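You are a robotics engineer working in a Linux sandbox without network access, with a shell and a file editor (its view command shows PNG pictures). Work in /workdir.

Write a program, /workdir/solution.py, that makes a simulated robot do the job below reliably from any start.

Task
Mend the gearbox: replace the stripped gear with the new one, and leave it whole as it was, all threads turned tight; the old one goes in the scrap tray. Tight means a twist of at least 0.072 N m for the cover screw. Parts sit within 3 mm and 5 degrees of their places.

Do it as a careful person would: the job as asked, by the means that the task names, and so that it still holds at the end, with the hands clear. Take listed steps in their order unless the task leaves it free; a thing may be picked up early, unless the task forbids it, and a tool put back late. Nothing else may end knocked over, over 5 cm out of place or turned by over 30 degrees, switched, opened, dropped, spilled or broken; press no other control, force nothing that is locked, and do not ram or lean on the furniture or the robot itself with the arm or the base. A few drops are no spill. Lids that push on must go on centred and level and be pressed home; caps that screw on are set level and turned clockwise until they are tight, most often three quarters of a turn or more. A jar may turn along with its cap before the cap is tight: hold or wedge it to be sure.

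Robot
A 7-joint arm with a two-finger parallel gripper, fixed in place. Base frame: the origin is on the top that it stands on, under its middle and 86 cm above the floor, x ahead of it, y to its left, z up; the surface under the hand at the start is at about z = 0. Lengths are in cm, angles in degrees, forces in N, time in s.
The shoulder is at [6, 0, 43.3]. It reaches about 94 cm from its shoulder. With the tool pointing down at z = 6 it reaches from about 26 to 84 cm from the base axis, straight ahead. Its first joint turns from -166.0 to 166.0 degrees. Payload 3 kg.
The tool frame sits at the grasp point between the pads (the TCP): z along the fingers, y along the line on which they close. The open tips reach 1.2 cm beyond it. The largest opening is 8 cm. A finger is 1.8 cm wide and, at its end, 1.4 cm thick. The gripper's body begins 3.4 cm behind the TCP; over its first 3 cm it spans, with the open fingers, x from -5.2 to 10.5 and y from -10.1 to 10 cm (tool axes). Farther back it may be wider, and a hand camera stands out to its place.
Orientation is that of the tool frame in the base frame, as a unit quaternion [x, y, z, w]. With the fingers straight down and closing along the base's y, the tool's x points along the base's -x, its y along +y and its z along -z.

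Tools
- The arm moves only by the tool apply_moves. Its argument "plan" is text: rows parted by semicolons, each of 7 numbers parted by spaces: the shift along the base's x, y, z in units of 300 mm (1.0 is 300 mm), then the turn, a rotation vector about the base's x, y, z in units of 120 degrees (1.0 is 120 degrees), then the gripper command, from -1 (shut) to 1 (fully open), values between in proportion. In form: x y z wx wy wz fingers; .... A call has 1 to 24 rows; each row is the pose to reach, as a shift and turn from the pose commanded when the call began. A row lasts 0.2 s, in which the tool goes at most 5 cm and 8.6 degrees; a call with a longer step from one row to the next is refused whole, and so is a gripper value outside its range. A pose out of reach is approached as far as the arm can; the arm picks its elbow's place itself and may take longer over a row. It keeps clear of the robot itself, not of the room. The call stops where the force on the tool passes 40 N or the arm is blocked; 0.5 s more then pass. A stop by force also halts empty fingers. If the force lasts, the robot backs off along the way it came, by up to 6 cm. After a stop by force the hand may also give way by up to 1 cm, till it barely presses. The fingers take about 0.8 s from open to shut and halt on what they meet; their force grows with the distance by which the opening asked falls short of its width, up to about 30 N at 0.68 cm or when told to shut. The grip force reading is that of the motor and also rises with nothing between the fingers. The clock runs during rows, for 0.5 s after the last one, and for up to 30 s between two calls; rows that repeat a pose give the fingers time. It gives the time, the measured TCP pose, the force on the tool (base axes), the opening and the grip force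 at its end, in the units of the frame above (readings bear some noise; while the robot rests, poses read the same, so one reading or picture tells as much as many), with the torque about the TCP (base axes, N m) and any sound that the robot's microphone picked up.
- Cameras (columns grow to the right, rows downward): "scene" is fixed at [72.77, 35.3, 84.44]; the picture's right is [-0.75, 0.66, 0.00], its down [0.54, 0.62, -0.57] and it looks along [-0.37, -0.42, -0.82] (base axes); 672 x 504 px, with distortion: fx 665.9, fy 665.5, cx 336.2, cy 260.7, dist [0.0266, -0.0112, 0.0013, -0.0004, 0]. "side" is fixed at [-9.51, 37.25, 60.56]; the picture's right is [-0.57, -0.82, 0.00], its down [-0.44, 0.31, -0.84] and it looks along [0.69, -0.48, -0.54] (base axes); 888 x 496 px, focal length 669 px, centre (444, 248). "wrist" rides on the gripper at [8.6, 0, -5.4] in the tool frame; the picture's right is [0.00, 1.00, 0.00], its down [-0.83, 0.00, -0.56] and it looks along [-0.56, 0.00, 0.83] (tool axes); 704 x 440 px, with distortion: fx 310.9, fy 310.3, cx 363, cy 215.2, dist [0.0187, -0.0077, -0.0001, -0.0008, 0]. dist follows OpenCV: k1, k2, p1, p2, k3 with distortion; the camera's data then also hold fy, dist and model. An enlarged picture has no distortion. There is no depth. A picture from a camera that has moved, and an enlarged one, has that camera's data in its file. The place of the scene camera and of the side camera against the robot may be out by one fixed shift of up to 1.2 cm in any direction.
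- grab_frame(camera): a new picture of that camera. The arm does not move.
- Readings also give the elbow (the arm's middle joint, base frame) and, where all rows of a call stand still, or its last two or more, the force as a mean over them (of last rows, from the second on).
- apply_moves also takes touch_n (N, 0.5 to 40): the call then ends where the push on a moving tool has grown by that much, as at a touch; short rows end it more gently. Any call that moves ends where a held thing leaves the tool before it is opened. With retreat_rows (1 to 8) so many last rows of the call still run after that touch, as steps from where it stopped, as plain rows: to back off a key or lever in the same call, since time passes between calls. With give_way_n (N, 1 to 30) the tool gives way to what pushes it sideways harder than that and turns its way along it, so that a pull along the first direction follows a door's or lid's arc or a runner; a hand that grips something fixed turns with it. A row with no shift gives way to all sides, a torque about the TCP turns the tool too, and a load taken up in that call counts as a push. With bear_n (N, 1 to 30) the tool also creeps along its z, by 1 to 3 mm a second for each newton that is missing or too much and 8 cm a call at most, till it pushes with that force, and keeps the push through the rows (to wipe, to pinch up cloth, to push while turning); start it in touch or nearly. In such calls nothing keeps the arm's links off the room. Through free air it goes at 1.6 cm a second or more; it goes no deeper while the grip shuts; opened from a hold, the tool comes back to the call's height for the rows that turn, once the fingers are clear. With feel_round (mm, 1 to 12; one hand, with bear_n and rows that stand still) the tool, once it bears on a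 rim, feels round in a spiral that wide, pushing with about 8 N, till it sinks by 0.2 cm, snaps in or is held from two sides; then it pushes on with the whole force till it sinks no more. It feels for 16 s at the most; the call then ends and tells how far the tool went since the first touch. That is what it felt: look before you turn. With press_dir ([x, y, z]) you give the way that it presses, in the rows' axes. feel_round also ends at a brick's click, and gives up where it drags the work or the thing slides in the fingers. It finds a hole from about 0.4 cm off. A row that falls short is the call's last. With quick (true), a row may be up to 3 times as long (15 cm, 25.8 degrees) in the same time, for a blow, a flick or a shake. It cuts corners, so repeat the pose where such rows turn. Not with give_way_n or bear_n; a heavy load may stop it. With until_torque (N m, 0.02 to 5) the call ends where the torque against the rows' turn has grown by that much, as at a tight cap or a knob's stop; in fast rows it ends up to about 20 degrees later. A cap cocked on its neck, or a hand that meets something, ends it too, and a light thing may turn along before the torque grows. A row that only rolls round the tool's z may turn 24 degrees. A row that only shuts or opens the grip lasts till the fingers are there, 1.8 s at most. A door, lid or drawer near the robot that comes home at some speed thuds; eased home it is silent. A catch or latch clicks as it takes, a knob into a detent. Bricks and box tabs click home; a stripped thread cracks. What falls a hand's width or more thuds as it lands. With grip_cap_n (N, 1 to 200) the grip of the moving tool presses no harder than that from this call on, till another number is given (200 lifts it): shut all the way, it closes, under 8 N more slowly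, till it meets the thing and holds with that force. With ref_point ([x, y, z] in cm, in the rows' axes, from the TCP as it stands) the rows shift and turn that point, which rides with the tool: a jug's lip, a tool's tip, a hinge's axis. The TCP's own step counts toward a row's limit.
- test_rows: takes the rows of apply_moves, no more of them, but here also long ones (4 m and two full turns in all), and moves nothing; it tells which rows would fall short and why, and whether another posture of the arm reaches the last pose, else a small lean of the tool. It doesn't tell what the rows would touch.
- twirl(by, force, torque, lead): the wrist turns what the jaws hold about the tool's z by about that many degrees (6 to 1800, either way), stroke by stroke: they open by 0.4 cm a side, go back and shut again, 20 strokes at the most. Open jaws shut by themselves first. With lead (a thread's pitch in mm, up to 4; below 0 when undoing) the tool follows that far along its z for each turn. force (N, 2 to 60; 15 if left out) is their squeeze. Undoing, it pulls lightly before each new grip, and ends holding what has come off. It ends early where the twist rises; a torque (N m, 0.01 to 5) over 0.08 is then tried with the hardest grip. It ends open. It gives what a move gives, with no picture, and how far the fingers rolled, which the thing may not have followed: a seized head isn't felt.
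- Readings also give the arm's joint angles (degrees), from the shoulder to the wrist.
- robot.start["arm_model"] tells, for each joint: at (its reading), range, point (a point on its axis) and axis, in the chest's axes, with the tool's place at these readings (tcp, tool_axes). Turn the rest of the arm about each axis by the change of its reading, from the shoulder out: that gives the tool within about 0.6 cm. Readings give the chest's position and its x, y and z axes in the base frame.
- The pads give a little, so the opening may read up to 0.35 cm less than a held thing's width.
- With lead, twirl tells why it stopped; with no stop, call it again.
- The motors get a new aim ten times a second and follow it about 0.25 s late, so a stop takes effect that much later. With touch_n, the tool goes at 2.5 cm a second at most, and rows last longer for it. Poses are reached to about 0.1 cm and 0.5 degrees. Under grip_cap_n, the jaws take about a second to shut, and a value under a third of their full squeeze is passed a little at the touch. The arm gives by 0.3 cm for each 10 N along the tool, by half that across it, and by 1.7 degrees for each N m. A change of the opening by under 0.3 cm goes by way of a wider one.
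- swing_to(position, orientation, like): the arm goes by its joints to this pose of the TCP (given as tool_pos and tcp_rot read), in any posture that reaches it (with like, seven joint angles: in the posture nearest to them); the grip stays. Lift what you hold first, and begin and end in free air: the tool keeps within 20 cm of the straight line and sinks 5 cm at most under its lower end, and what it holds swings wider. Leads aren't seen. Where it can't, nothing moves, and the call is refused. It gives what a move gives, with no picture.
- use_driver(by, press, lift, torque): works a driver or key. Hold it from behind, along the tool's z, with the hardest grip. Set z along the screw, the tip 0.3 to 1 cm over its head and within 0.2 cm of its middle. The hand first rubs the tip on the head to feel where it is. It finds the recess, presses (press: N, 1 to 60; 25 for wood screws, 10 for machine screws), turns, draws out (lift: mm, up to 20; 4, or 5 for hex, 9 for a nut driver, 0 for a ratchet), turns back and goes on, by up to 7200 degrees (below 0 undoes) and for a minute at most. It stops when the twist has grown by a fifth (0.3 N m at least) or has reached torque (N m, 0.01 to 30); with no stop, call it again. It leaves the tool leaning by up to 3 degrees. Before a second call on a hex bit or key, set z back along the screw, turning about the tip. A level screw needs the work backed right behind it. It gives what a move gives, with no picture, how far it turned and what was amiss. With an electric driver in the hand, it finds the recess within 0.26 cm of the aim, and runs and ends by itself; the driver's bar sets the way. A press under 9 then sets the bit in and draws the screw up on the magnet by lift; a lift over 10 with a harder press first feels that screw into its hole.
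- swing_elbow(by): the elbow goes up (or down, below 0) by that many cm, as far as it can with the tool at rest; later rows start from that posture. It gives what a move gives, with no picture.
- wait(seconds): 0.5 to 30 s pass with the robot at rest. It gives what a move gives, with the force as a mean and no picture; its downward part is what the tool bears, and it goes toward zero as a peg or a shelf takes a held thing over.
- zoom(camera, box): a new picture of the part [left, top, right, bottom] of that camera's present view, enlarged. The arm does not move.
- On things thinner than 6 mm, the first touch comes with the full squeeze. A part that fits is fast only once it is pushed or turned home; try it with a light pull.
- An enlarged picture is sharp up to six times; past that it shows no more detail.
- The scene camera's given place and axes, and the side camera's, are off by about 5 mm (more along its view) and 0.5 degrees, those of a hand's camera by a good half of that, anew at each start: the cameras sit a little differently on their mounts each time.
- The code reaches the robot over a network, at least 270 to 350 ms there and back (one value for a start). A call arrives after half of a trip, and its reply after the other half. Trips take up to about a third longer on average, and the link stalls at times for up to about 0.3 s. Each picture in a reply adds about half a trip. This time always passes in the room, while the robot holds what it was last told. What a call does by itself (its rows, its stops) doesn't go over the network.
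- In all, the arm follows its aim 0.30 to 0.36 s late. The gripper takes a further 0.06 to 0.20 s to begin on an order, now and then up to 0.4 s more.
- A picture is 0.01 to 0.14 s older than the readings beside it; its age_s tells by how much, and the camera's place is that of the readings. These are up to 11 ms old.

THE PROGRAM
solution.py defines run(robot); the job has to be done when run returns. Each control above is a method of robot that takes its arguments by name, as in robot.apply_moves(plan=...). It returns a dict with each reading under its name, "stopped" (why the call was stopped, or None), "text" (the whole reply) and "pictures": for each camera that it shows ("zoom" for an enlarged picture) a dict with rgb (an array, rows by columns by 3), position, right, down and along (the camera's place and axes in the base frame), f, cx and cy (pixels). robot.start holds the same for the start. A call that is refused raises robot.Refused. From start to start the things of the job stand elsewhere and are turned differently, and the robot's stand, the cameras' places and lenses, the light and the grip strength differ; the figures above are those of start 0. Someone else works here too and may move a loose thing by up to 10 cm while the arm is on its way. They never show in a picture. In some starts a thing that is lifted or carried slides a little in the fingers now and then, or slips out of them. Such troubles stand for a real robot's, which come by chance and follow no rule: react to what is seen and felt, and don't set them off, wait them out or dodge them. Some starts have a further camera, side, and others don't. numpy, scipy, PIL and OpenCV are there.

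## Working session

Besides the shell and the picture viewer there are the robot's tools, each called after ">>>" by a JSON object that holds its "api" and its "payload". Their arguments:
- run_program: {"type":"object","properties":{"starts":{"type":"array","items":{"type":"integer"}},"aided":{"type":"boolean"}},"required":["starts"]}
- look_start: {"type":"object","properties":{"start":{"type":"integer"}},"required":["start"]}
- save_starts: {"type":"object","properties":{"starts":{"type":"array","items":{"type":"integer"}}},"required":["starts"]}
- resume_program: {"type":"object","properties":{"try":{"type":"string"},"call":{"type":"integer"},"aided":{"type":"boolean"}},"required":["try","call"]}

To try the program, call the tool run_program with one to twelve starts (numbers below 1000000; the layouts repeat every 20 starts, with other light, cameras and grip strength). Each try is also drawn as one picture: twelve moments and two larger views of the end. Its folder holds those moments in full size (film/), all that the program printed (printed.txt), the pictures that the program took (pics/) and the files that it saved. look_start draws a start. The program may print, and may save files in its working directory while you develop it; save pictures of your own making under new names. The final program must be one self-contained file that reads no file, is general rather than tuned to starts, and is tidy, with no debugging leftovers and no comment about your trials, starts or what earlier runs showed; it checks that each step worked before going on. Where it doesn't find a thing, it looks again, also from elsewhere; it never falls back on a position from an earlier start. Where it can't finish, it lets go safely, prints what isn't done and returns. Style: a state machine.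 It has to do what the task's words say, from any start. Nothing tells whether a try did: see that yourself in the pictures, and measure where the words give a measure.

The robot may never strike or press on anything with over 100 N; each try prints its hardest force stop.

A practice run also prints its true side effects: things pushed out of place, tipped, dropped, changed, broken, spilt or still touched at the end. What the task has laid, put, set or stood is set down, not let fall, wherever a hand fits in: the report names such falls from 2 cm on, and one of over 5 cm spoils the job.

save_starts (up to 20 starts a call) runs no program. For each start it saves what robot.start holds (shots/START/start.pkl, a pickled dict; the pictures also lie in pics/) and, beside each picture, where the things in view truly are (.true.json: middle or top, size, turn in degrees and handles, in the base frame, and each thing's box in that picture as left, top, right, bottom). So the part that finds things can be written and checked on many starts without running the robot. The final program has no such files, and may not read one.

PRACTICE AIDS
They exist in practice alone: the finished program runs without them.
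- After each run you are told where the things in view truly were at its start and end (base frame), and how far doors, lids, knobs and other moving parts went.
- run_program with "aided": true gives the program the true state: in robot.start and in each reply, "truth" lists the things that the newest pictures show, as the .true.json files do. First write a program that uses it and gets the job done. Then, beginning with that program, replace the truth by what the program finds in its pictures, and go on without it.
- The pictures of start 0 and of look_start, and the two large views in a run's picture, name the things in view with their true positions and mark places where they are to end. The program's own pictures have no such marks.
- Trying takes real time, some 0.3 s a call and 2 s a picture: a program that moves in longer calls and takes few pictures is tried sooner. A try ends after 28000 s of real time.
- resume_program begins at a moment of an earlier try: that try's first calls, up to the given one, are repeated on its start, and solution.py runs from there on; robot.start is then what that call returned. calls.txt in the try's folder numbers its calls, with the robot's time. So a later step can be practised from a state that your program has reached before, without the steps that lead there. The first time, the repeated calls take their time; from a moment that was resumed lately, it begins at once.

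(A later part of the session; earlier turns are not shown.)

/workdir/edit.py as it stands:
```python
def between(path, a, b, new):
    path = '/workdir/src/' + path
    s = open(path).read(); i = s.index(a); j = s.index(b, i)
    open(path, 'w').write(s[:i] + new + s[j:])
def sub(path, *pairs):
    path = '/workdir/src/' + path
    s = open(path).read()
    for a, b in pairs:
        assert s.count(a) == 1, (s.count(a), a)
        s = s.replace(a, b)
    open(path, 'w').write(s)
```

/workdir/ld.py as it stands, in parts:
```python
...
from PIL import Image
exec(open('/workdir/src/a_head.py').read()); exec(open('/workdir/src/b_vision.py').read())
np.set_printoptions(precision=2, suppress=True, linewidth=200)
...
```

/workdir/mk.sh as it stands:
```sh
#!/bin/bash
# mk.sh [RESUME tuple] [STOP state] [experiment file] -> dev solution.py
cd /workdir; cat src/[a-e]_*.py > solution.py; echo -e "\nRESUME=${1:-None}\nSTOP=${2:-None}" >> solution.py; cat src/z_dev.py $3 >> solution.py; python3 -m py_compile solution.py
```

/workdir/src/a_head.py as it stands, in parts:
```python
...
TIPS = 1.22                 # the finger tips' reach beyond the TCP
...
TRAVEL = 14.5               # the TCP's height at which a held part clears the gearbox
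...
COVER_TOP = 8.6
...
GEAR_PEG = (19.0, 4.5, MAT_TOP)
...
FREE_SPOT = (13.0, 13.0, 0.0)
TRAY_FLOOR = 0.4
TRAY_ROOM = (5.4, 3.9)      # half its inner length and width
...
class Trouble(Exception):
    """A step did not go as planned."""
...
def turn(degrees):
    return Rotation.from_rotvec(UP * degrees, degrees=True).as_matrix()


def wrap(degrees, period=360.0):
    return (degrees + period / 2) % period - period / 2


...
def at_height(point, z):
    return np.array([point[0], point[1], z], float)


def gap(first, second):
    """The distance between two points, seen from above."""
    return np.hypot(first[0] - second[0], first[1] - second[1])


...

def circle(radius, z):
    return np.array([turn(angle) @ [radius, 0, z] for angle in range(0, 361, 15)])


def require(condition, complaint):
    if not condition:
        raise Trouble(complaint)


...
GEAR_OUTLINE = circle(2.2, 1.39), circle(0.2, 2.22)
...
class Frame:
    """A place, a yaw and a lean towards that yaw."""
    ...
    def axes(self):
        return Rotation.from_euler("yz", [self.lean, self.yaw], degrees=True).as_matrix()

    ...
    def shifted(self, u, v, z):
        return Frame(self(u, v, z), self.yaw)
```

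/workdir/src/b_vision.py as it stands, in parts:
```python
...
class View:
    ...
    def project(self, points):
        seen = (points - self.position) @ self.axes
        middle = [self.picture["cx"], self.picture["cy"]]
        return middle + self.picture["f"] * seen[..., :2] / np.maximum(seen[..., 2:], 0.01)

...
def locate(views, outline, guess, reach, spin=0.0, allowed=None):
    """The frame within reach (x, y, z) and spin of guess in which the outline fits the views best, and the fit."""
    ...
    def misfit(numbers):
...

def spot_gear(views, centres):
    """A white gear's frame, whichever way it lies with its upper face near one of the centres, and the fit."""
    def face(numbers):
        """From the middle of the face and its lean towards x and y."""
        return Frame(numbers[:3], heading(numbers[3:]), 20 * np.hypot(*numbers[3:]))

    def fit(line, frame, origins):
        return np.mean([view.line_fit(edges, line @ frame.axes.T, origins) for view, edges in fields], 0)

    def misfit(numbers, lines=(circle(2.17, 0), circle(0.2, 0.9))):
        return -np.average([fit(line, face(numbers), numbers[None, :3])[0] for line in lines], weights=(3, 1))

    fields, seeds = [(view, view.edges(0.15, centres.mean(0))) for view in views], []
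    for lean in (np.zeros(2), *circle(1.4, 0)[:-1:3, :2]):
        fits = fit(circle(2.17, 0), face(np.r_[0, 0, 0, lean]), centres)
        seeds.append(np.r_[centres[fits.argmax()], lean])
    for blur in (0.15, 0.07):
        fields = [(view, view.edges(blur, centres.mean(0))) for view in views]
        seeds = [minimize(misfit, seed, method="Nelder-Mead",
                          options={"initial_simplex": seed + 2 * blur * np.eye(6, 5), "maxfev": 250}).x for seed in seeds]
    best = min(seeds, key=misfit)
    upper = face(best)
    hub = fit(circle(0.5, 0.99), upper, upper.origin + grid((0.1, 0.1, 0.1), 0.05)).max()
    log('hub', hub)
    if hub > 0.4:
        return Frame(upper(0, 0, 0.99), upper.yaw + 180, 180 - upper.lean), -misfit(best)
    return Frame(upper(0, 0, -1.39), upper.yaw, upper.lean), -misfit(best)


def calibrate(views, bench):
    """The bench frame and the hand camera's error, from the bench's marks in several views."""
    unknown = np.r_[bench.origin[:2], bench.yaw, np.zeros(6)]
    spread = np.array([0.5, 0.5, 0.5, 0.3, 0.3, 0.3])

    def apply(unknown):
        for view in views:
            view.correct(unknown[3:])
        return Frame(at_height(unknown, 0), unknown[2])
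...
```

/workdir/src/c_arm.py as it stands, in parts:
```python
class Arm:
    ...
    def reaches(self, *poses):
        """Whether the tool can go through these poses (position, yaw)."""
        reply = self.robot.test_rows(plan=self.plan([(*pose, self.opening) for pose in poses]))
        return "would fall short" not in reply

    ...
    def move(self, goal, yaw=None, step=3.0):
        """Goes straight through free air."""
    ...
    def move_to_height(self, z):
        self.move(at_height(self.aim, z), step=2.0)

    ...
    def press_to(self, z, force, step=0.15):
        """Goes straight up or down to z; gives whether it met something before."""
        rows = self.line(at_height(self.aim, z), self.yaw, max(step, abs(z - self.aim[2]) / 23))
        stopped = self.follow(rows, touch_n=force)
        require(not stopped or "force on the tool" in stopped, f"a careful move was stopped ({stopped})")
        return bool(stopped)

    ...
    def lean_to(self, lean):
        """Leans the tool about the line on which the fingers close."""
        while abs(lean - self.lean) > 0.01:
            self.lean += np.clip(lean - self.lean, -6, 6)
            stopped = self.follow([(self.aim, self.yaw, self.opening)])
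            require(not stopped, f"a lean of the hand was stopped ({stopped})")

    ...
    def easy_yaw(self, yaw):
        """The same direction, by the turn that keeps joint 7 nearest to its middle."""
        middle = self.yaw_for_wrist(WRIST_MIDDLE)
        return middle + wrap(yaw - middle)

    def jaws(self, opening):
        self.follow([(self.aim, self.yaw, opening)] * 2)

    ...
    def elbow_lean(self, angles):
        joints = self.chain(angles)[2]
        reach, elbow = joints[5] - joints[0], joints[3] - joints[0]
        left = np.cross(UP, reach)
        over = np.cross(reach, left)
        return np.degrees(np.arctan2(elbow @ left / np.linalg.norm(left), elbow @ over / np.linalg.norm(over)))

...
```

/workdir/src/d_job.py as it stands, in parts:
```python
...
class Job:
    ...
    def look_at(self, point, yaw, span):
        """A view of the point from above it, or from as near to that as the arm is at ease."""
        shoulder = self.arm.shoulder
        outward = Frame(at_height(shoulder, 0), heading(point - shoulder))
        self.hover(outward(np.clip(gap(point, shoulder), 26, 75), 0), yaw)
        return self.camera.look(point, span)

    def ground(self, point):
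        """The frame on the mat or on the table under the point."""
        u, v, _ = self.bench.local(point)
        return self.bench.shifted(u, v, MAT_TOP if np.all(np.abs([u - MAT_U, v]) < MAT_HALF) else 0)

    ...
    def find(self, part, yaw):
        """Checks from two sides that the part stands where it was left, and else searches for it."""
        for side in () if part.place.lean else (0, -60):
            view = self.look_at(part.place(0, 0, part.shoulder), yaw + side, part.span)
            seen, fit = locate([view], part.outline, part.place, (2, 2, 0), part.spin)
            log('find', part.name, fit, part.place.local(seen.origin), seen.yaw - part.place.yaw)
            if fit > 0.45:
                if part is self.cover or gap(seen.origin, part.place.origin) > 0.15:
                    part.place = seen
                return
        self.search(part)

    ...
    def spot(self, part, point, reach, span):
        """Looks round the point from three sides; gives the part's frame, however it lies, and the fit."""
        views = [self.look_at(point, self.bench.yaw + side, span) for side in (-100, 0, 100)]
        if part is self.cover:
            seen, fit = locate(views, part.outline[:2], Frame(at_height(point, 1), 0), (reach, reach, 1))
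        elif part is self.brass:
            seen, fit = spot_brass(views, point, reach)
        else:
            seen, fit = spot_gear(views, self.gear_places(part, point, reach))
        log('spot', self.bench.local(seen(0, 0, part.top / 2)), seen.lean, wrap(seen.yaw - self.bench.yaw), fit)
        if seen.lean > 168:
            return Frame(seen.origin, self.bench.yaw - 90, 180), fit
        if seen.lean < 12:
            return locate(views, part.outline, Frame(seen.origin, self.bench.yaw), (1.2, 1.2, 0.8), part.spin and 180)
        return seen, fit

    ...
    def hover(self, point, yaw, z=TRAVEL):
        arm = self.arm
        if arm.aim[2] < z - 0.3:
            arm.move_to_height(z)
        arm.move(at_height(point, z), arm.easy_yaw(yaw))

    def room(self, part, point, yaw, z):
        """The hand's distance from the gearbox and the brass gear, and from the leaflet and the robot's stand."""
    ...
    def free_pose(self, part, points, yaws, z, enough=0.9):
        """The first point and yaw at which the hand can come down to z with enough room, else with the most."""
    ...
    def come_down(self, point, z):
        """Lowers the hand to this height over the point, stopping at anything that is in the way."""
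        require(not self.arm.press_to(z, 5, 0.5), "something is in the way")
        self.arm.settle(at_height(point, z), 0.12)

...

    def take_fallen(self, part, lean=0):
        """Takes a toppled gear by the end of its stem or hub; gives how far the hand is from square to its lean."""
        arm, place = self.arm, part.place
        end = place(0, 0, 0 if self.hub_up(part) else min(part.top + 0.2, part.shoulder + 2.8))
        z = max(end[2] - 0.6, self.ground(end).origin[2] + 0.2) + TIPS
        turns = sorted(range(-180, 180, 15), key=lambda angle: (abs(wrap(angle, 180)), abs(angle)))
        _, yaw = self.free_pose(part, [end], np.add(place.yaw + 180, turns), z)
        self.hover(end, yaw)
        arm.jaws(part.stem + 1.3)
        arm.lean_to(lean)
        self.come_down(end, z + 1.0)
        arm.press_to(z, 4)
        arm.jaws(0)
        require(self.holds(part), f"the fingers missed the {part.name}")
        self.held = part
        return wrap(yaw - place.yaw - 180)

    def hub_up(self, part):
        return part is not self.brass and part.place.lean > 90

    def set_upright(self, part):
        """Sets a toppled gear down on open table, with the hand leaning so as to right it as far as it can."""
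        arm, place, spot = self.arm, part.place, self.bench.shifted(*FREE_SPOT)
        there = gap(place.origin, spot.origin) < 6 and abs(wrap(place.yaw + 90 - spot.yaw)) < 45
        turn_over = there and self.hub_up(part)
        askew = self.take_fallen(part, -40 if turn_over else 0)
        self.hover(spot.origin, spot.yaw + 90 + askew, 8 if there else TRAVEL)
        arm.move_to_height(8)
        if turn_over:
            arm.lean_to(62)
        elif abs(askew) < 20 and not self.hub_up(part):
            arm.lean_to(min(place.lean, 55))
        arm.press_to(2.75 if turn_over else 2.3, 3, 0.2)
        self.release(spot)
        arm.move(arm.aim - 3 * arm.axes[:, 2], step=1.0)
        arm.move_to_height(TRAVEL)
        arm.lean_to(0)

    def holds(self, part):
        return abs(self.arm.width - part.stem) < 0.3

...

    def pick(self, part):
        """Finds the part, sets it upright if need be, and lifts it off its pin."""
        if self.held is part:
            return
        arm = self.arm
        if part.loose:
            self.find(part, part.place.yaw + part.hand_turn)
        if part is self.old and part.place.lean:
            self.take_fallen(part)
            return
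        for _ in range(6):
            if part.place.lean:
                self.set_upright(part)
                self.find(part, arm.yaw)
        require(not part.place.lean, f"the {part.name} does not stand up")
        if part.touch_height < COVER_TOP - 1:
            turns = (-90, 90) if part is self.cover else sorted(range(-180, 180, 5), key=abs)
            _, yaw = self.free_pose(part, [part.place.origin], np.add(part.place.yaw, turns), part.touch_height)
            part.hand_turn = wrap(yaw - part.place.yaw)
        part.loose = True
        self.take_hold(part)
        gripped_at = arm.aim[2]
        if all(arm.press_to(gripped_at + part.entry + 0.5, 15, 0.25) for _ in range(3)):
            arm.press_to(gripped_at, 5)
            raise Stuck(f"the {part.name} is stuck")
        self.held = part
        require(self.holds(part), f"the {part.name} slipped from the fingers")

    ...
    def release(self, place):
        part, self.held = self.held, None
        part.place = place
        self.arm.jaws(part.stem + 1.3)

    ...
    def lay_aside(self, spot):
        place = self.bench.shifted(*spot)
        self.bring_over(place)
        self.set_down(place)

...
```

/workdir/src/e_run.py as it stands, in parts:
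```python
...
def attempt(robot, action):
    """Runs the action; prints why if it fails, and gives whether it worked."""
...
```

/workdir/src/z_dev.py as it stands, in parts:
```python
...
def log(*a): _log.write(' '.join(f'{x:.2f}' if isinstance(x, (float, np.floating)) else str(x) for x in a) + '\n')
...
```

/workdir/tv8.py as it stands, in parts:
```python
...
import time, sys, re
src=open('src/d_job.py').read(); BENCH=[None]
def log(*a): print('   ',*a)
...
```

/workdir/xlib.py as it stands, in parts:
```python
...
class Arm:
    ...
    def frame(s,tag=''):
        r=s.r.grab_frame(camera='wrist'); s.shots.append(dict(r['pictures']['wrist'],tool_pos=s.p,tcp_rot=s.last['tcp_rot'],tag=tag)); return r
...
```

```bash
cd /workdir && python3 - <<'EOF'
from edit import *
sub('a_head.py',('''def circle(radius, z):
    return np.array([turn(angle) @ [radius, 0, z] for angle in range(0, 361, 15)])''','''def circle(radius, z, step=15):
    return np.array([turn(angle) @ [radius, 0, z] for angle in range(0, 361, step)])'''))
between('b_vision.py','    best = min(seeds, key=misfit)','def calibrate','''    best = min(seeds, key=misfit)
    upper = face(best)
    upright = Frame(upper(0, 0, -1.39), upper.yaw, upper.lean)
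    if shows_pinion(views, upright):
        return upright, -misfit(best)
    return Frame(upper(0, 0, 0.99), upper.yaw + 180, 180 - upper.lean), -misfit(best)


''')
sub('b_vision.py',('def spot_gear(views','''def shows_pinion(views, gear):
    """Whether the stem of a white gear in this frame has the ripple of 14 teeth; its hub is smooth."""
    ring = gear.origin + circle(0.57, 2.22, 4)[1:] @ gear.axes.T
    shades = [map_coordinates(view.colour.mean(-1), view.project(ring).T[::-1], order=1) for view in views]
    log('ripple', np.linalg.norm(np.fft.rfft(shades, norm="forward")[:, 12:17], axis=1))
    return np.linalg.norm(np.fft.rfft(shades, norm="forward")[:, 12:17], axis=1).mean() > 0.04


def spot_gear(views'''),
('''        return -np.average([fit(line, face(numbers), numbers[None, :3])[0] for line in lines], weights=(3, 1))''',
'''        frame = face(numbers)
        fits = [fit(line, frame, frame.origin[None])[0] for line in lines]
        return max(0, frame.lean - 45) / 50 - np.average(fits, weights=(3, 1))'''),
('''                          options={"initial_simplex": seed + 2 * blur * np.eye(6, 5), "maxfev": 250}).x for seed in seeds]''',
'''                          options={"initial_simplex": seed + 2 * blur * np.eye(6, 5), "maxfev": 250}).x
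                 for seed in seeds]'''))
sub('d_job.py',('''            if fit > 0.45:
                if part is self.cover''','''            if fit > 0.45 and (part is not self.new or shows_pinion([view], seen)):
                if part is self.cover'''),
('''        there = gap(place.origin, spot.origin) < 6 and abs(wrap(place.yaw + 90 - spot.yaw)) < 45
        turn_over = there and self.hub_up(part)
''','''        turn_over = self.hub_up(part) and place.lean == 180 and gap(place.origin, spot.origin) < 1.2
'''),
('''spot.yaw + 90 + askew, 8 if there else TRAVEL)''','''spot.yaw + 90 + askew, 8 if turn_over else TRAVEL)'''))
EOF
cat > xc.py <<'EOF'

THEN = 'done'
def experiment(job):
    arm, b, part = job.arm, job.bench, job.new
    rng = np.random.default_rng(int(abs(job.robot.start['tool_pos'][0]) * 100))
    def retry(*actions):
        for _ in range(3):
            if all(attempt(job.robot, a) for a in actions): return True
            attempt(job.robot, job.recover) or attempt(job.robot, job.recover)
        raise Trouble('gave up')
    for i in range(2):
        log('== drop', i, 'call', job.robot.n)
        retry(partial(job.pick, part))
        if i == 0:
            job.lay_aside(FREE_SPOT)
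            part.place = Frame(b(13, 13, 2.22), b.yaw - 90, 180)
            job.set_upright(part)
            log('== flipped on purpose')
        else:
            job.hover(b(19 + rng.uniform(-3, 1.2), 4.5 + rng.uniform(-1.2, 1.2)), b.yaw + rng.uniform(-30, 30))
            arm.lean_to(12)
            arm.jaws(2.2); job.held = None
            arm.lean_to(0)
        retry(partial(job.pick, part), partial(job.slide_on, b.shifted(*GEAR_PEG)))
        log('== back on its peg', i)
EOF
./mk.sh None None xc.py; sed -n '/def set_upright/,/def holds/p' src/d_job.py
```

```text
    def set_upright(self, part):
        """Sets a toppled gear down on open table, with the hand leaning so as to right it as far as it can."""
        arm, place, spot = self.arm, part.place, self.bench.shifted(*FREE_SPOT)
        turn_over = self.hub_up(part) and place.lean == 180 and gap(place.origin, spot.origin) < 1.2
        askew = self.take_fallen(part, -40 if turn_over else 0)
        self.hover(spot.origin, spot.yaw + 90 + askew, 8 if turn_over else TRAVEL)
        arm.move_to_height(8)
        if turn_over:
            arm.lean_to(62)
        elif abs(askew) < 20 and not self.hub_up(part):
            arm.lean_to(min(place.lean, 55))
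        arm.press_to(2.75 if turn_over else 2.3, 3, 0.2)
        self.release(spot)
        arm.move(arm.aim - 3 * arm.axes[:, 2], step=1.0)
        arm.move_to_height(TRAVEL)
        arm.lean_to(0)

    def holds(self, part):
```

>>> {"api": "run_program", "payload": {"starts": [1003,1005,1007,1012], "aided": true}}

```text
start 1003: the program ran to its end; ended at 340 s after 151 calls; force stops 0; side effects: none; picture: runs/043_start1003/film.png
truly, at the start (base frame, cm): black gear middle [48.7, -4.9, 6.4], turned 180.0 degrees; new gear middle [64.9, -0.4, 1.5], turned 180.0 degrees; brass output gear middle [42.8, -4.9, 8.4], turned 180.0 degrees; gearbox cover middle [45.9, -4.9, 8.9], turned 180.0 degrees; cover screw middle [53.2, -4.9, 8.2], turned 180.0 degrees; cover screw middle [38.6, -4.9, 8.2], turned 180.0 degrees; stripped gear middle [45.9, -4.9, 6.7], turned 180.0 degrees; scrap tray top [26.0, -7.8, 0.4], turned -180.0 degrees; leaflet middle [56.2, -30.4, 13.3], turned 177.0 degrees; scrap tray middle [26.0, -7.8, 1.3], turned -180.0 degrees
truly, at the end (base frame, cm): black gear middle [48.7, -4.9, 6.4], turned 180.0 degrees; new gear middle [58.5, 0.4, 1.2], turned 174.0 degrees; brass output gear middle [42.8, -4.9, 8.4], turned 180.0 degrees; gearbox cover middle [45.9, -4.9, 8.9], turned 180.0 degrees; cover screw middle [53.2, -4.9, 8.2], turned 180.0 degrees; cover screw middle [38.6, -4.9, 8.2], turned 180.0 degrees; stripped gear middle [45.9, -4.9, 6.7], turned 180.0 degrees; scrap tray top [26.0, -7.8, 0.4], turned -180.0 degrees; leaflet middle [56.2, -30.4, 13.3], turned 177.0 degrees; scrap tray middle [26.0, -7.8, 1.3], turned -180.0 degrees; cross screwdriver middle [22.9, 2.7, 1.5], turned 170.0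 degrees
Trouble: the fingers missed the new gear.
Trouble: something is in the way.
Trouble: something is in the way.
Trouble: gave up.
The gearbox is mended.

start 1005: the program ran to its end; ended at 477 s after 209 calls; force stops 0; side effects: none; picture: runs/043_start1005/film.png
truly, at the start (base frame, cm): black gear middle [38.7, -4.9, 6.4], turned 180.0 degrees; new gear middle [54.9, -0.4, 1.5], turned 180.0 degrees; brass output gear middle [32.8, -4.9, 8.4], turned 180.0 degrees; gearbox cover middle [35.9, -4.9, 8.9], turned 180.0 degrees; cover screw middle [43.2, -4.9, 8.2], turned 180.0 degrees; cover screw middle [28.6, -4.9, 8.2], turned 180.0 degrees; stripped gear middle [35.9, -4.9, 6.7], turned 180.0 degrees; scrap tray top [23.4, -13.8, 0.4], turned 160.0 degrees; cross screwdriver middle [23.1, 2.6, 1.5], turned -147.0 degrees
truly, at the end (base frame, cm): black gear middle [38.7, -4.9, 6.4], turned 180.0 degrees; new gear middle [48.3, -0.6, 1.1], turned 23.0 degrees; brass output gear middle [32.8, -4.9, 8.4], turned 180.0 degrees; gearbox cover middle [35.9, -4.9, 8.9], turned 180.0 degrees; cover screw middle [43.2, -4.9, 8.2], turned 180.0 degrees; cover screw middle [28.6, -4.9, 8.2], turned 180.0 degrees; stripped gear middle [35.9, -4.9, 6.7], turned 180.0 degrees; scrap tray top [23.4, -13.8, 0.4], turned 160.0 degrees; cross screwdriver middle [23.1, 2.6, 1.5], turned -147.0 degrees; leaflet middle [37.1, -34.9, 13.3], turned 177.0 degrees; scrap tray middle [23.4, -13.8, 1.3], turned 160.0 degrees
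Trouble: something is in the way.
Trouble: the fingers missed the new gear.
Trouble: the fingers missed the new gear.
Trouble: gave up.
The gearbox is mended.

start 1007: the program ran to its end; ended at 160 s after 87 calls; force stops 0; side effects: none; picture: runs/043_start1007/film.png
truly, at the start (base frame, cm): black gear middle [4.9, 58.7, 6.4], turned -90.0 degrees; new gear middle [0.4, 74.9, 1.5], turned -90.0 degrees; brass output gear middle [4.9, 52.8, 8.4], turned -90.0 degrees; gearbox cover middle [4.9, 55.9, 8.9], turned -90.0 degrees; cover screw middle [4.9, 63.2, 8.2], turned -90.0 degrees; cover screw middle [4.9, 48.6, 8.2], turned -90.0 degrees; stripped gear middle [4.9, 55.9, 6.7], turned -90.0 degrees; scrap tray top [8.0, 32.1, 0.4], turned -90.0 degrees; black tool tray middle [32.5, 11.6, 3.0], turned -90.0 degrees; orange desoldering pump middle [33.5, 6.6, 1.5], turned -82.0 degrees; leaflet middle [28.7, 51.9, 13.3], turned -92.0 degrees; scrap tray middle [8.0, 32.1, 1.3], turned -90.0 degrees
truly, at the end (base frame, cm): black gear middle [4.9, 58.7, 6.4], turned -90.0 degrees; new gear middle [-7.7, 67.0, 1.1], turned -172.0 degrees; brass output gear middle [4.9, 52.8, 8.4], turned -90.0 degrees; gearbox cover middle [4.9, 55.9, 8.9], turned -90.0 degrees; cover screw middle [4.9, 63.2, 8.2], turned -90.0 degrees; cover screw middle [4.9, 48.6, 8.2], turned -90.0 degrees; stripped gear middle [4.9, 55.9, 6.7], turned -90.0 degrees; scrap tray top [8.0, 32.1, 0.4], turned -90.0 degrees; leaflet middle [28.7, 51.9, 13.3], turned -92.0 degrees; cross screwdriver middle [-6.9, 34.7, 1.5], turned -113.0 degrees; scrap tray middle [8.0, 32.1, 1.3], turned -90.0 degrees
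Trouble: a careful move was stopped (out of reach).
The gearbox is mended.

start 1012: the program ran to its end; ended at 371 s after 178 calls; force stops 0; side effects: none; picture: runs/043_start1012/film.png
truly, at the start (base frame, cm): black gear middle [58.7, -4.9, 6.4], turned 180.0 degrees; new gear middle [74.9, -0.4, 1.5], turned 180.0 degrees; brass output gear middle [52.8, -4.9, 8.4], turned 180.0 degrees; gearbox cover middle [55.9, -4.9, 8.9], turned 180.0 degrees; cover screw middle [63.2, -4.9, 8.2], turned 180.0 degrees; cover screw middle [48.6, -4.9, 8.2], turned 180.0 degrees; stripped gear middle [55.9, -4.9, 6.7], turned 180.0 degrees; scrap tray top [39.3, -10.6, 0.4], turned -2.0 degrees; cross screwdriver middle [34.2, 9.2, 1.5], turned 171.0 degrees
truly, at the end (base frame, cm): black gear middle [58.7, -4.9, 6.4], turned 180.0 degrees; new gear middle [62.7, 0.9, 1.1], turned -163.0 degrees; brass output gear middle [52.8, -4.9, 8.4], turned 180.0 degrees; gearbox cover middle [55.9, -4.9, 8.9], turned 180.0 degrees; cover screw middle [63.2, -4.9, 8.2], turned 180.0 degrees; cover screw middle [48.6, -4.9, 8.2], turned 180.0 degrees; stripped gear middle [55.9, -4.9, 6.7], turned 180.0 degrees; scrap tray top [39.3, -10.6, 0.4], turned -2.0 degrees; leaflet middle [62.9, -28.8, 13.3], turned 177.0 degrees; scrap tray middle [39.3, -10.6, 1.3], turned -2.0 degrees; cross screwdriver middle [34.2, 9.2, 1.5], turned 171.0 degrees
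Trouble: something is in the way.
Trouble: something is in the way.
Trouble: something is in the way.
Trouble: gave up.
The gearbox is mended.
```

```bash
cd /workdir && cat > lg3.sh <<'EOF'
#!/bin/bash
# lg3.sh run from n : log of new-gear recovery
sed -n "/$2/,\$p" runs/$1/log.txt | sed -E 's/(black gea|brass out|gearbox c|stripped |scrap tra|cover scr)[^;]*;?//g; s/stopped in row//; s/the force on the tool changed by as much as was asked/TOUCH/; s/ [0-9.]+ apply / /; s/ j7 -?[0-9]+ el-?[0-9]+//; s/ T -?[0-9.]+//; s/\{.touch_n.: ([0-9]+)\}/t\1/; s/F \[[^]]*\]//; s/ +/ /g' | grep -vE "zoom|^ truth *$" | grep -vE "^ ?[0-9]+ \[[^]]* 14\.[0-9]+ ?\] y-?[0-9]+ w [0-9.]+ [0-9.]+ $" | grep -vE "truth new gear \[[^]]* 1[0-9]\.[0-9 ]\]" | cut -c1-${W:-150} | head -${3:-60}
EOF
chmod +x lg3.sh; ./lg3.sh 043_start1003 "== drop 0" 110 | tail -n +12
```

```text
 21 t15 [19.01 4.5 6.46] y10 w 0.90 36.70 
 truth new gear [19. 4.5 4.8] y0 t0
 24 t4 [13.04 13. 3.87] y10 w 0.90 35.40 
 truth new gear [13. 13. 2.2] y0 t0
 25 [13.03 13. 3.87] y10 w 0.90 36.50 
 26 t4 [13.07 13.04 2.72] y10 w 0.90 36.00 12: TOUCH 
 truth new gear [13. 13.1 1.1] y-1 t0
 27 [13. 12.97 2.71] y10 w 2.22 0.00 
pose [13. 13. 2.22] 90.00 [ 1.58 17.49]
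 39 t5 [13.02 13.03 3.9 ] y90 w 2.22 0.20 
 40 [13. 13.03 3.9 ] y90 w 2.22 0.10 
 41 t4 [13.01 13.02 2.92] y90 w 2.22 0.20 
 truth new gear [13.1 13.1 1.1] y-1 t0
 42 [13.07 12.98 2.93] y90 w 0.90 35.80 
 truth new gear [13.1 13. 1.1] y-1 t0
 43 [13.03 13.02 7.99] y90 w 0.89 35.90 
 truth new gear [13. 13.1 6.2] y-1 t0
 44 [13.04 13.02 7.99] y90 w 0.89 36.40 
 truth new gear [13. 13.1 6.1] y-1 t0
 45 [13.04 13.02 7.99] y90 w 0.89 36.50 
 46 [13.03 13.03 8.02] y90 w 0.89 36.40 
 truth new gear [13. 12.9 6.2] y-1 t6
 47 [13. 13. 7.99] y90 w 0.89 36.10 
 truth new gear [13. 12.7 6.2] y-1 t12
 48 [13.04 13.02 7.98] y90 w 0.89 36.30 
 truth new gear [13. 12.5 6.2] y-1 t18
 49 [13.03 12.98 7.98] y90 w 0.89 35.70 
 truth new gear [13. 12.3 6.3] y-1 t24
 50 [13.01 13.05 7.97] y90 w 0.89 36.00 
 truth new gear [13. 12.2 6.4] y-1 t30
 51 [13.03 13. 8.02] y90 w 0.89 35.40 
 truth new gear [13. 12. 6.5] y-1 t36
 52 [13.03 13.03 8.04] y90 w 0.89 36.80 
 truth new gear [13. 11.9 6.6] y-1 t42
 53 [12.98 13.04 8. ] y90 w 0.89 36.10 
 truth new gear [12.9 11.7 6.7] y-1 t48
 54 [13.03 12.97 8.03] y90 w 0.89 35.70 
 truth new gear [13. 11.5 6.9] y-1 t54
 55 [13.01 12.95 8.07] y90 w 0.89 35.60 
 truth new gear [13. 11.4 7.1] y-1 t60
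 56 [13.01 13. 8.04] y90 w 0.89 35.40 
 truth new gear [13. 11.4 7.2] y-1 t66
 57 [12.98 12.97 7.98] y90 w 0.89 35.90 
 truth new gear [13. 11.3 7.4] y0 t72
 58 [12.99 13.02 8.02] y90 w 0.89 35.90 
 truth new gear [13. 11.3 7.6] y0 t78
 59 [13.04 12.96 8.06] y90 w 0.89 36.30 
 truth new gear [13. 11.2 7.8] y0 t84
 60 [13.04 12.99 8.06] y90 w 0.89 36.10 
 truth new gear [13. 11.2 8. ] y0 t90
 61 [13. 13.04 8.02] y90 w 0.89 36.30 
 truth new gear [13. 11.2 8.2] y0 t96
 62 [13.01 13.05 8.01] y90 w 0.89 36.00 
 truth new gear [13. 11.3 8.4] y0 t102
 63 t3 [13.02 12.95 2.75] y90 w 0.89 36.80 
 truth new gear [13. 11.2 3.1] y0 t102
 64 [13.02 12.95 2.75] y90 w 2.16 0.10 
 truth new gear [12.6 5.4 1.2] y-6 t25
 65 [12.95 15.59 4.18] y90 w 2.16 0.00 
== flipped on purpose
find new gear 0.04 [ 2.28 -2.15 0. ] 0.00
find new gear 0.03 [-0.11 -2.24 0. ] 0.00
ripple [0.02 0.05 0.14]
spot [12.62 5.35 1.21] 22.48 -119.16 0.49
ripple [0.12 0.16 0.2 ]
spot [12.62 5.38 1.15] 23.50 -118.40 0.62
seen [12.62 5.38 1.15] 23.50 0.62
pose [12.37 4.92 2.36] -133.40 [0.88 9.28]
 99 t5 [12.34 4.93 4.08] y-134 w 2.16 0.00 
 100 [12.33 4.93 4.08] y-133 w 2.16 0.00 
 101 t4 [12.32 4.92 4.06] y-134 w 2.16 0.00 3: TOUCH 
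 102 [12.32 4.92 4.1 ] y-134 w 0.00 28.00 
!! Trouble: the fingers missed the new gear.
 103 [12.39 4.98 4.09] y-134 w 1.00 0.00 
 104 [12.32 4.87 13.47] y-134 w 1.00 0.00 
ripple [0.05 0.07 0.13]
spot [12.64 5.36 1.18] 22.45 -120.05 0.62
ripple [0.12 0.16 0.21]
spot [12.62 5.37 1.15] 23.56 -117.66 0.61
seen [12.62 5.37 1.15] 23.56 0.61
pose [12.38 4.91 2.35] -132.66 [0.9 9.32]
 123 t5 [12.34 4.87 4.07] y-133 w 2.19 0.10 22: TOUCH 
!! Trouble: something is in the way.
 124 [12.34 4.86 4.07] y-133 w 3.17 0.10 
 125 [12.37 4.83 13.5 ] y-133 w 3.17 0.10 
ripple [0.05 0.08 0.14]
spot [12.62 5.35 1.18] 22.89 -120.02 0.63
ripple [0.12 0.16 0.21]
spot [12.63 5.37 1.18] 23.61 -118.32 0.62
seen [12.63 5.37 1.18] 23.61 0.62
pose [12.38 4.91 2.38] -133.32 [0.88 9.29]
 144 t5 [12.39 4.87 4.09] y-133 w 2.19 0.10 22: TOUCH 
!! Trouble: something is in the way.
 145 [12.39 4.87 4.09] y-133 w 3.22 0.10 
 146 [12.36 4.92 13.45] y-134 w 3.22 0.10 
!! Trouble: gave up.
 147 [12.37 4.92 13.42] y-134 w 4.20 0.00 
 150 [ 9.94 -0.05 28.08] y-0 w 4.20 0.10 
 151 [ 9.95 -0.05 28.07] y-0 w 8.00 0.00 
```

```bash
cd /workdir && for s in 1005 1012 1007; do echo "--- $s"; ./lg3.sh 043_start$s "== drop 0" 400 | grep -vE "^ ?[0-9]+ \[[^]]* [78]\.[0-9]* ?\] y90|\[[^]]* [678]\.[0-9 ]\] y-?[0-9]+ t|^ripple|^spot" | tail -n +22 | head -32; done
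```

```text
--- 1005
 42 [13. 12.94 2.92] y90 w 0.94 33.80 
 truth new gear [13. 12.9 1.1] y0 t1
 63 t3 [13.04 13.03 2.77] y90 w 0.94 33.90 
 truth new gear [13.1 11.2 3.2] y0 t103
 64 [13.03 13.03 2.77] y90 w 2.21 0.10 
 truth new gear [13.4 6.1 1.1] y-1 t0
 65 [13. 15.62 4.23] y90 w 2.21 0.20 
== flipped on purpose
find new gear 0.04 [ 1.92 -2.17 0. ] 0.00
find new gear 0.05 [ 0.92 -1.87 0. ] 0.00
seen [13.4 6.13 1.09] 0.00 0.73
pose [13.4 6.13 -0.02] -100.00 [ 0.9 14.07]
 99 t5 [13.28 6.17 4.02] y-100 w 2.21 0.00 
 100 [13.37 6.11 4.06] y-100 w 2.21 0.00 
 101 t3 [13.39 6.14 2.62] y-100 w 2.21 0.10 13: TOUCH 
 102 [13.4 6.14 2.71] y-100 w 2.20 0.00 
 103 [13.4 6.14 2.71] y-100 w 0.87 33.40 
 104 t15 [13.44 6.15 6.08] y-100 w 0.87 34.40 
 truth new gear [13.5 6.1 4.5] y-1 t0
 107 t4 [19. 4.54 6.73] y-100 w 0.87 33.90 
 truth new gear [19. 4.5 5.1] y-1 t0
 108 [18.97 4.54 6.62] y-100 w 0.87 34.50 
 truth new gear [19. 4.5 5. ] y-1 t0
 109 t3 [19.03 4.5 4.44] y-100 w 0.87 34.30 15: TOUCH 
 truth new gear [19. 4.4 2.8] y-1 t0
 110 {'bear_n': 4, 'feel_round': 3} [19.04 4.54 3.14] y-100 w 0.87 33.70 3: it sank and bears again, or is held from two sides {'the tool went since t
 truth new gear [19. 4.5 1.5] y-1 t0
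 111 [19.02 4.55 3.14] y-100 w 2.20 0.00 
 112 [19.02 4.55 3.53] y-100 w 2.20 0.10 
 113 t3 [19.06 4.57 3.03] y-100 w 2.20 0.40 6: TOUCH 
== back on its peg 0
== drop 1 call 114
--- 1012
 41 t4 [12.94 13.03 2.92] y90 w 2.24 0.10 
 42 [12.93 13.03 2.92] y90 w 0.94 20.90 
 59 [12.97 13.05 8.04] y89 w 0.94 21.00 
 63 t3 [12.99 13.01 2.78] y90 w 0.94 20.80 
 truth new gear [13. 11.2 3.1] y1 t102
 64 [12.99 13. 2.75] y90 w 2.22 0.00 
 truth new gear [13.2 6. 1.1] y1 t1
 65 [13.03 15.69 4.1 ] y90 w 2.22 0.00 
 truth new gear [13.2 6. 1.1] y1 t0
== flipped on purpose
find new gear 0.04 [ 2.28 -2.11 0. ] 0.00
find new gear 0.05 [ 0.99 -1.95 0. ] 0.00
seen [13.21 6.05 1.13] 0.00 0.72
pose [13.21 6.05 0.02] -105.00 [ 1.31 13.25]
 99 t5 [13.25 6.11 4.14] y-105 w 2.22 0.10 
 100 [13.24 6.12 4.15] y-105 w 2.22 0.10 
 101 t3 [13.26 6.03 2.63] y-105 w 2.22 0.10 14: TOUCH 
 truth new gear [13.3 6. 1.1] y1 t0
 102 [13.24 6.05 2.73] y-105 w 2.22 0.00 
 103 [13.24 6.04 2.73] y-105 w 0.87 20.70 
 truth new gear [13.3 6. 1.1] y1 t1
 104 t15 [13.15 6.12 5.97] y-105 w 0.87 20.90 
 truth new gear [13.2 6.1 4.3] y1 t1
 107 t4 [18.96 4.47 6.58] y-105 w 0.87 20.60 
 truth new gear [19. 4.5 4.9] y1 t1
 108 [18.95 4.46 6.58] y-105 w 0.87 21.30 
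 109 t3 [18.99 4.54 3.13] y-105 w 0.87 21.10 23: TOUCH 
 truth new gear [19. 4.5 1.5] y3 t1
 110 [18.9 4.59 3.14] y-105 w 2.25 0.10 
 truth new gear [19. 4.5 1.5] y3 t0
 111 [18.88 4.59 3.55] y-105 w 2.25 0.10 
 112 t3 [19.02 4.63 3.04] y-105 w 2.25 0.10 7: TOUCH 
--- 1007
 truth new gear [13. 13. 1.1] y-1 t0
 29 [12.91 13.05 2.69] y10 w 2.30 0.10 
pose [13. 13. 2.22] 90.00 [ 1.58 17.49]
 41 t5 [12.9 13.05 3.84] y90 w 2.30 0.10 
 42 [12.9 13.04 3.86] y90 w 2.30 0.00 
 43 t4 [13.05 13.04 2.91] y90 w 2.31 0.00 
 44 [13.1 13.03 2.93] y90 w 0.89 34.90 
 45 [12.98 12.94 7.96] y89 w 0.89 35.10 
 46 [13.06 13.04 7.98] y89 w 0.89 35.10 
 47 [12.99 12.96 7.96] y89 w 0.89 34.50 
 58 [12.95 13.04 7.99] y89 w 0.89 34.80 
 60 [12.94 12.99 7.96] y89 w 0.89 35.00 
 62 [12.9 13.04 8.04] y89 w 0.89 34.60 
 65 t3 [12.94 12.99 6.37] y90 w 0.88 34.50 {'out of reach, approached as far as the arm can': 'row 9 (row 9: joint 2 at its end (1 is at the shoulder)
!! Trouble: a careful move was stopped (out of reach).
 66 [12.95 12.95 13.46] y89 w 0.88 35.40 
 67 [12.89 12.93 13.41] y89 w 0.88 34.90 
 68 [12.96 12.95 13.57] y89 w 0.88 35.10 
 69 [12.96 13. 13.53] y90 w 0.88 35.00 
 70 [12.91 12.94 13.44] y90 w 0.88 35.20 
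 71 [13. 12.96 13.51] y90 w 0.88 35.00 
 72 [12.98 12.98 13.49] y90 w 0.88 34.60 
 73 [13. 12.98 13.5 ] y90 w 0.88 35.10 
 74 [12.96 12.92 13.41] y90 w 0.88 35.10 
 75 [12.94 12.97 13.41] y90 w 0.88 35.60 
 76 [12.99 13. 13.47] y90 w 0.88 34.80 
 77 [12.98 12.96 13.44] y90 w 0.88 34.60 
 80 t4 [13.01 12.97 3.93] y10 w 0.88 35.00 
 truth new gear [11.8 12.8 2.5] y-81 t40
 81 [12.99 12.97 3.93] y10 w 0.88 34.50 
 82 t4 [13.09 12.99 3.07] y10 w 0.88 35.20 8: TOUCH 
 truth new gear [11.9 12.8 1.6] y-81 t40
```

```bash
cd /workdir
cat > xe.py <<'EOF'

THEN = 'done'
def experiment(job):
    arm, b = job.arm, job.bench
    for spot in ((13, 13), (10, 14)):
      for yaw in (90, 110, 130):
        job.hover(b(*spot), b.yaw + yaw)
        out = []
        for lean in (-35, 36, 45, 55, 65):
            arm.lean = lean
            out.append((lean, arm.reaches((b(*spot, 8), arm.yaw), (b(*spot, 2.9 if lean > 60 else 1.9), arm.yaw))))
        arm.lean = 0
        log('REACH', spot, yaw, round(arm.elbow_lean(arm.reading['joint angles'])), [l for l, ok in out if ok])
EOF
./mk.sh None None xe.py
```

```text
(no output)
```

>>> {"api": "run_program", "payload": {"starts": [1007,1005], "aided": true}}

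```text
start 1007: the program ran to its end; ended at 60 s after 49 calls; force stops 0; side effects: none; picture: runs/044_start1007/film.png
truly, at the start (base frame, cm): black gear middle [4.9, 58.7, 6.4], turned -90.0 degrees; new gear middle [0.4, 74.9, 1.5], turned -90.0 degrees; brass output gear middle [4.9, 52.8, 8.4], turned -90.0 degrees; gearbox cover middle [4.9, 55.9, 8.9], turned -90.0 degrees; cover screw middle [4.9, 63.2, 8.2], turned -90.0 degrees; cover screw middle [4.9, 48.6, 8.2], turned -90.0 degrees; stripped gear middle [4.9, 55.9, 6.7], turned -90.0 degrees; scrap tray top [8.0, 32.1, 0.4], turned -90.0 degrees; black tool tray middle [32.5, 11.6, 3.0], turned -90.0 degrees; orange desoldering pump middle [33.5, 6.6, 1.5], turned -82.0 degrees; leaflet middle [28.7, 51.9, 13.3], turned -92.0 degrees; scrap tray middle [8.0, 32.1, 1.3], turned -90.0 degrees
truly, at the end (base frame, cm): black gear middle [4.9, 58.7, 6.4], turned -90.0 degrees; new gear middle [0.4, 74.9, 1.5], turned -90.0 degrees; brass output gear middle [4.9, 52.8, 8.4], turned -90.0 degrees; gearbox cover middle [4.9, 55.9, 8.9], turned -90.0 degrees; cover screw middle [4.9, 63.2, 8.2], turned -90.0 degrees; cover screw middle [4.9, 48.6, 8.2], turned -90.0 degrees; stripped gear middle [4.9, 55.9, 6.7], turned -90.0 degrees; scrap tray top [8.0, 32.1, 0.4], turned -90.0 degrees; leaflet middle [28.7, 51.9, 13.3], turned -92.0 degrees; cross screwdriver middle [-6.9, 34.7, 1.5], turned -113.0 degrees; scrap tray middle [8.0, 32.1, 1.3], turned -90.0 degrees
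The gearbox is mended.

start 1005: the program ran to its end; ended at 61 s after 49 calls; force stops 0; side effects: none; picture: runs/044_start1005/film.png
truly, at the start (base frame, cm): black gear middle [38.7, -4.9, 6.4], turned 180.0 degrees; new gear middle [54.9, -0.4, 1.5], turned 180.0 degrees; brass output gear middle [32.8, -4.9, 8.4], turned 180.0 degrees; gearbox cover middle [35.9, -4.9, 8.9], turned 180.0 degrees; cover screw middle [43.2, -4.9, 8.2], turned 180.0 degrees; cover screw middle [28.6, -4.9, 8.2], turned 180.0 degrees; stripped gear middle [35.9, -4.9, 6.7], turned 180.0 degrees; scrap tray top [23.4, -13.8, 0.4], turned 160.0 degrees; cross screwdriver middle [23.1, 2.6, 1.5], turned -147.0 degrees
truly, at the end (base frame, cm): black gear middle [38.7, -4.9, 6.4], turned 180.0 degrees; new gear middle [54.9, -0.4, 1.5], turned 180.0 degrees; brass output gear middle [32.8, -4.9, 8.4], turned 180.0 degrees; gearbox cover middle [35.9, -4.9, 8.9], turned 180.0 degrees; cover screw middle [43.2, -4.9, 8.2], turned 180.0 degrees; cover screw middle [28.6, -4.9, 8.2], turned 180.0 degrees; stripped gear middle [35.9, -4.9, 6.7], turned 180.0 degrees; scrap tray top [23.4, -13.8, 0.4], turned 160.0 degrees; cross screwdriver middle [23.1, 2.6, 1.5], turned -147.0 degrees; leaflet middle [37.1, -34.9, 13.3], turned 177.0 degrees; scrap tray middle [23.4, -13.8, 1.3], turned 160.0 degrees
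The gearbox is mended.
```

```bash
cd /workdir && grep -h REACH runs/044_start1007/log.txt runs/044_start1005/log.txt
```

```text
REACH (13, 13) 90 12 [-35, 36, 45, 55]
REACH (13, 13) 110 9 [-35, 36, 45, 55, 65]
REACH (13, 13) 130 5 [-35, 36, 45, 55, 65]
REACH (10, 14) 90 11 [-35, 36, 45, 55, 65]
REACH (10, 14) 110 8 [-35, 36, 45, 55, 65]
REACH (10, 14) 130 6 [-35, 36, 45, 55, 65]
REACH (13, 13) 90 18 [-35, 36, 45, 55, 65]
REACH (13, 13) 110 15 [-35, 36, 45, 55, 65]
REACH (13, 13) 130 14 [-35, 36, 45, 55, 65]
REACH (10, 14) 90 16 [-35, 36, 45, 55, 65]
REACH (10, 14) 110 13 [-35, 36, 45, 55, 65]
REACH (10, 14) 130 12 [-35, 36, 45, 55, 65]
```

```bash
cd /workdir && python3 - <<'EOF'
from edit import *
between('b_vision.py','    best = min(seeds, key=misfit)','def calibrate','''    best = min(seeds, key=misfit)
    upper = face(best)
    return Frame(upper(0, 0, -1.39), upper.yaw, upper.lean), -misfit(best)


def shows_pinion(view, guess):
    """Whether the stem of a level white gear has the ripple of the pinion's 14 teeth; the hub is smooth."""
    gear, _ = locate([view], GEAR_OUTLINE, guess, (0.4, 0.4, 0))
    ring = view.project(gear.origin + circle(0.57, 2.22, 4)[1:])
    shade = map_coordinates(view.colour.mean(-1), ring.T[::-1], order=1)
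    log('ripple', np.linalg.norm(np.fft.rfft(shade, norm="forward")[12:17]))
    return np.linalg.norm(np.fft.rfft(shade, norm="forward")[12:17]) > 0.04


''')
between('b_vision.py','def shows_pinion(views, gear)','def spot_gear','')
sub('b_vision.py',('''"""A white gear's frame, whichever way it lies with its upper face near one of the centres, and the fit."""''',
 '''"""The frame of a white gear, either way up, that has its upper face near one of the centres; and the fit."""'''))
sub('d_job.py',('if fit > 0.45 and (part is not self.new or shows_pinion([view], seen)):','if fit > 0.45:'),
('''        if seen.lean > 168:
            return Frame(seen.origin, self.bench.yaw - 90, 180), fit
''',''))
between('d_job.py','    def take_fallen','    def holds','''    def take_fallen(self, part):
        """Takes a toppled gear by the end of its stem; gives how far the hand is from square to its lean."""
        arm, place = self.arm, part.place
        end = place(0, 0, min(part.top + 0.2, part.shoulder + 2.8))
        z = max(end[2] - 0.6, self.ground(end).origin[2] + 0.2) + TIPS
        turns = sorted(range(-180, 180, 15), key=lambda angle: (abs(wrap(angle, 180)), abs(angle)))
        _, yaw = self.free_pose(part, [end], np.add(place.yaw + 180, turns), z)
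        self.hover(end, yaw)
        arm.jaws(part.stem + 1.3)
        self.come_down(end, z + 1.0)
        arm.press_to(z, 4)
        arm.jaws(0)
        require(self.holds(part), f"the fingers missed the {part.name}")
        self.held = part
        return wrap(yaw - place.yaw - 180)

    def set_upright(self, part):
        """Sets a toppled gear down on open table, with the hand leaning so as to right it as far as it can."""
        arm, spot = self.arm, self.bench.shifted(*FREE_SPOT)
        askew = self.take_fallen(part)
        self.hover(spot.origin, spot.yaw + LEAN_YAW + askew)
        arm.move_to_height(8)
        if abs(askew) < 20:
            arm.lean_to(min(part.place.lean, 55))
        arm.press_to(2.3, 3, 0.2)
        self.release(spot)
        arm.move(arm.aim - 3 * arm.axes[:, 2], step=1.0)
        arm.move_to_height(TRAVEL)
        arm.lean_to(0)

    def lies_hub_up(self, part):
        return not shows_pinion(self.look_at(part.place(0, 0, part.shoulder), self.arm.yaw, part.span), part.place)

    def turn_over(self, part):
        """Carries a white gear to open table, takes it by its rim, and stands it on edge so that it tips over."""
        arm = self.arm
        self.lift(part)
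        self.lay_aside(FREE_SPOT)
        self.hover(part.place.origin, self.bench.yaw + 90)
        arm.jaws(6)
        arm.lean_to(-35)
        self.come_down(part.place(0, -0.35), 3)
        arm.press_to(1.85, 4)
        arm.jaws(0)
        require(arm.width > 3.9, f"the fingers missed the rim of the {part.name}")
        arm.move(at_height(arm.aim, 4.5), arm.easy_yaw(self.bench.yaw + LEAN_YAW))
        arm.lean_to(65)
        arm.press_to(2.9, 3, 0.2)
        arm.jaws(6)
        arm.move_to_height(TRAVEL)
        arm.lean_to(0)

''')
between('d_job.py','    def pick(self, part):','        if part.touch_height < COVER_TOP - 1:','''    def pick(self, part):
        """Finds the part, sets it upright if need be, and lifts it."""
        if self.held is part:
            return
        for _ in range(6):
            if part.loose:
                self.find(part, part.place.yaw + part.hand_turn)
            if part.place.lean and part is self.old:
                self.take_fallen(part)
                return
            if part.place.lean:
                self.set_upright(part)
            elif part is self.new and self.lies_hub_up(part):
                self.turn_over(part)
            else:
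                self.lift(part)
                return
        raise Trouble(f"the {part.name} does not stand up")

    def lift(self, part):
        """Takes an upright part by its stem and draws it off its pin."""
        arm = self.arm
''')
sub('a_head.py',('''TRAY_FLOOR = 0.4''','''LEAN_YAW = 110.0            # the direction in which the hand has room and reach to lean at that spot
TRAY_FLOOR = 0.4'''))
EOF
python3 - <<'EOF'
import re
s=open('/workdir/xc.py').read()
s=s.replace('''            job.lay_aside(FREE_SPOT)
            part.place = Frame(b(13, 13, 2.22), b.yaw - 90, 180)
            job.set_upright(part)
''','''            job.lay_aside(FREE_SPOT)
            job.turn_over(part)
''').replace("    def retry","    room = job.room\n    job.room = lambda *a: (room(*a)[0] - 1.5, room(*a)[1])\n    def retry").replace('rng.uniform(-3, 1.2)','rng.uniform(-1.2, 1.2)')
open('/workdir/xc.py','w').write(s)
EOF
./mk.sh None None xc.py; sed -n '/def pick/,/def lift_cover/p' src/d_job.py
```

```text
    def pick(self, part):
        """Finds the part, sets it upright if need be, and lifts it."""
        if self.held is part:
            return
        for _ in range(6):
            if part.loose:
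                self.find(part, part.place.yaw + part.hand_turn)
            if part.place.lean and part is self.old:
                self.take_fallen(part)
                return
            if part.place.lean:
                self.set_upright(part)
            elif part is self.new and self.lies_hub_up(part):
                self.turn_over(part)
            else:
                self.lift(part)
                return
        raise Trouble(f"the {part.name} does not stand up")

    def lift(self, part):
        """Takes an upright part by its stem and draws it off its pin."""
        arm = self.arm
        if part.touch_height < COVER_TOP - 1:
            turns = (-90, 90) if part is self.cover else sorted(range(-180, 180, 5), key=abs)
            _, yaw = self.free_pose(part, [part.place.origin], np.add(part.place.yaw, turns), part.touch_height)
            part.hand_turn = wrap(yaw - part.place.yaw)
        part.loose = True
        self.take_hold(part)
        gripped_at = arm.aim[2]
        if all(arm.press_to(gripped_at + part.entry + 0.5, 15, 0.25) for _ in range(3)):
            arm.press_to(gripped_at, 5)
            raise Stuck(f"the {part.name} is stuck")
        self.held = part
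        require(self.holds(part), f"the {part.name} slipped from the fingers")

    def lift_cover(self):
```

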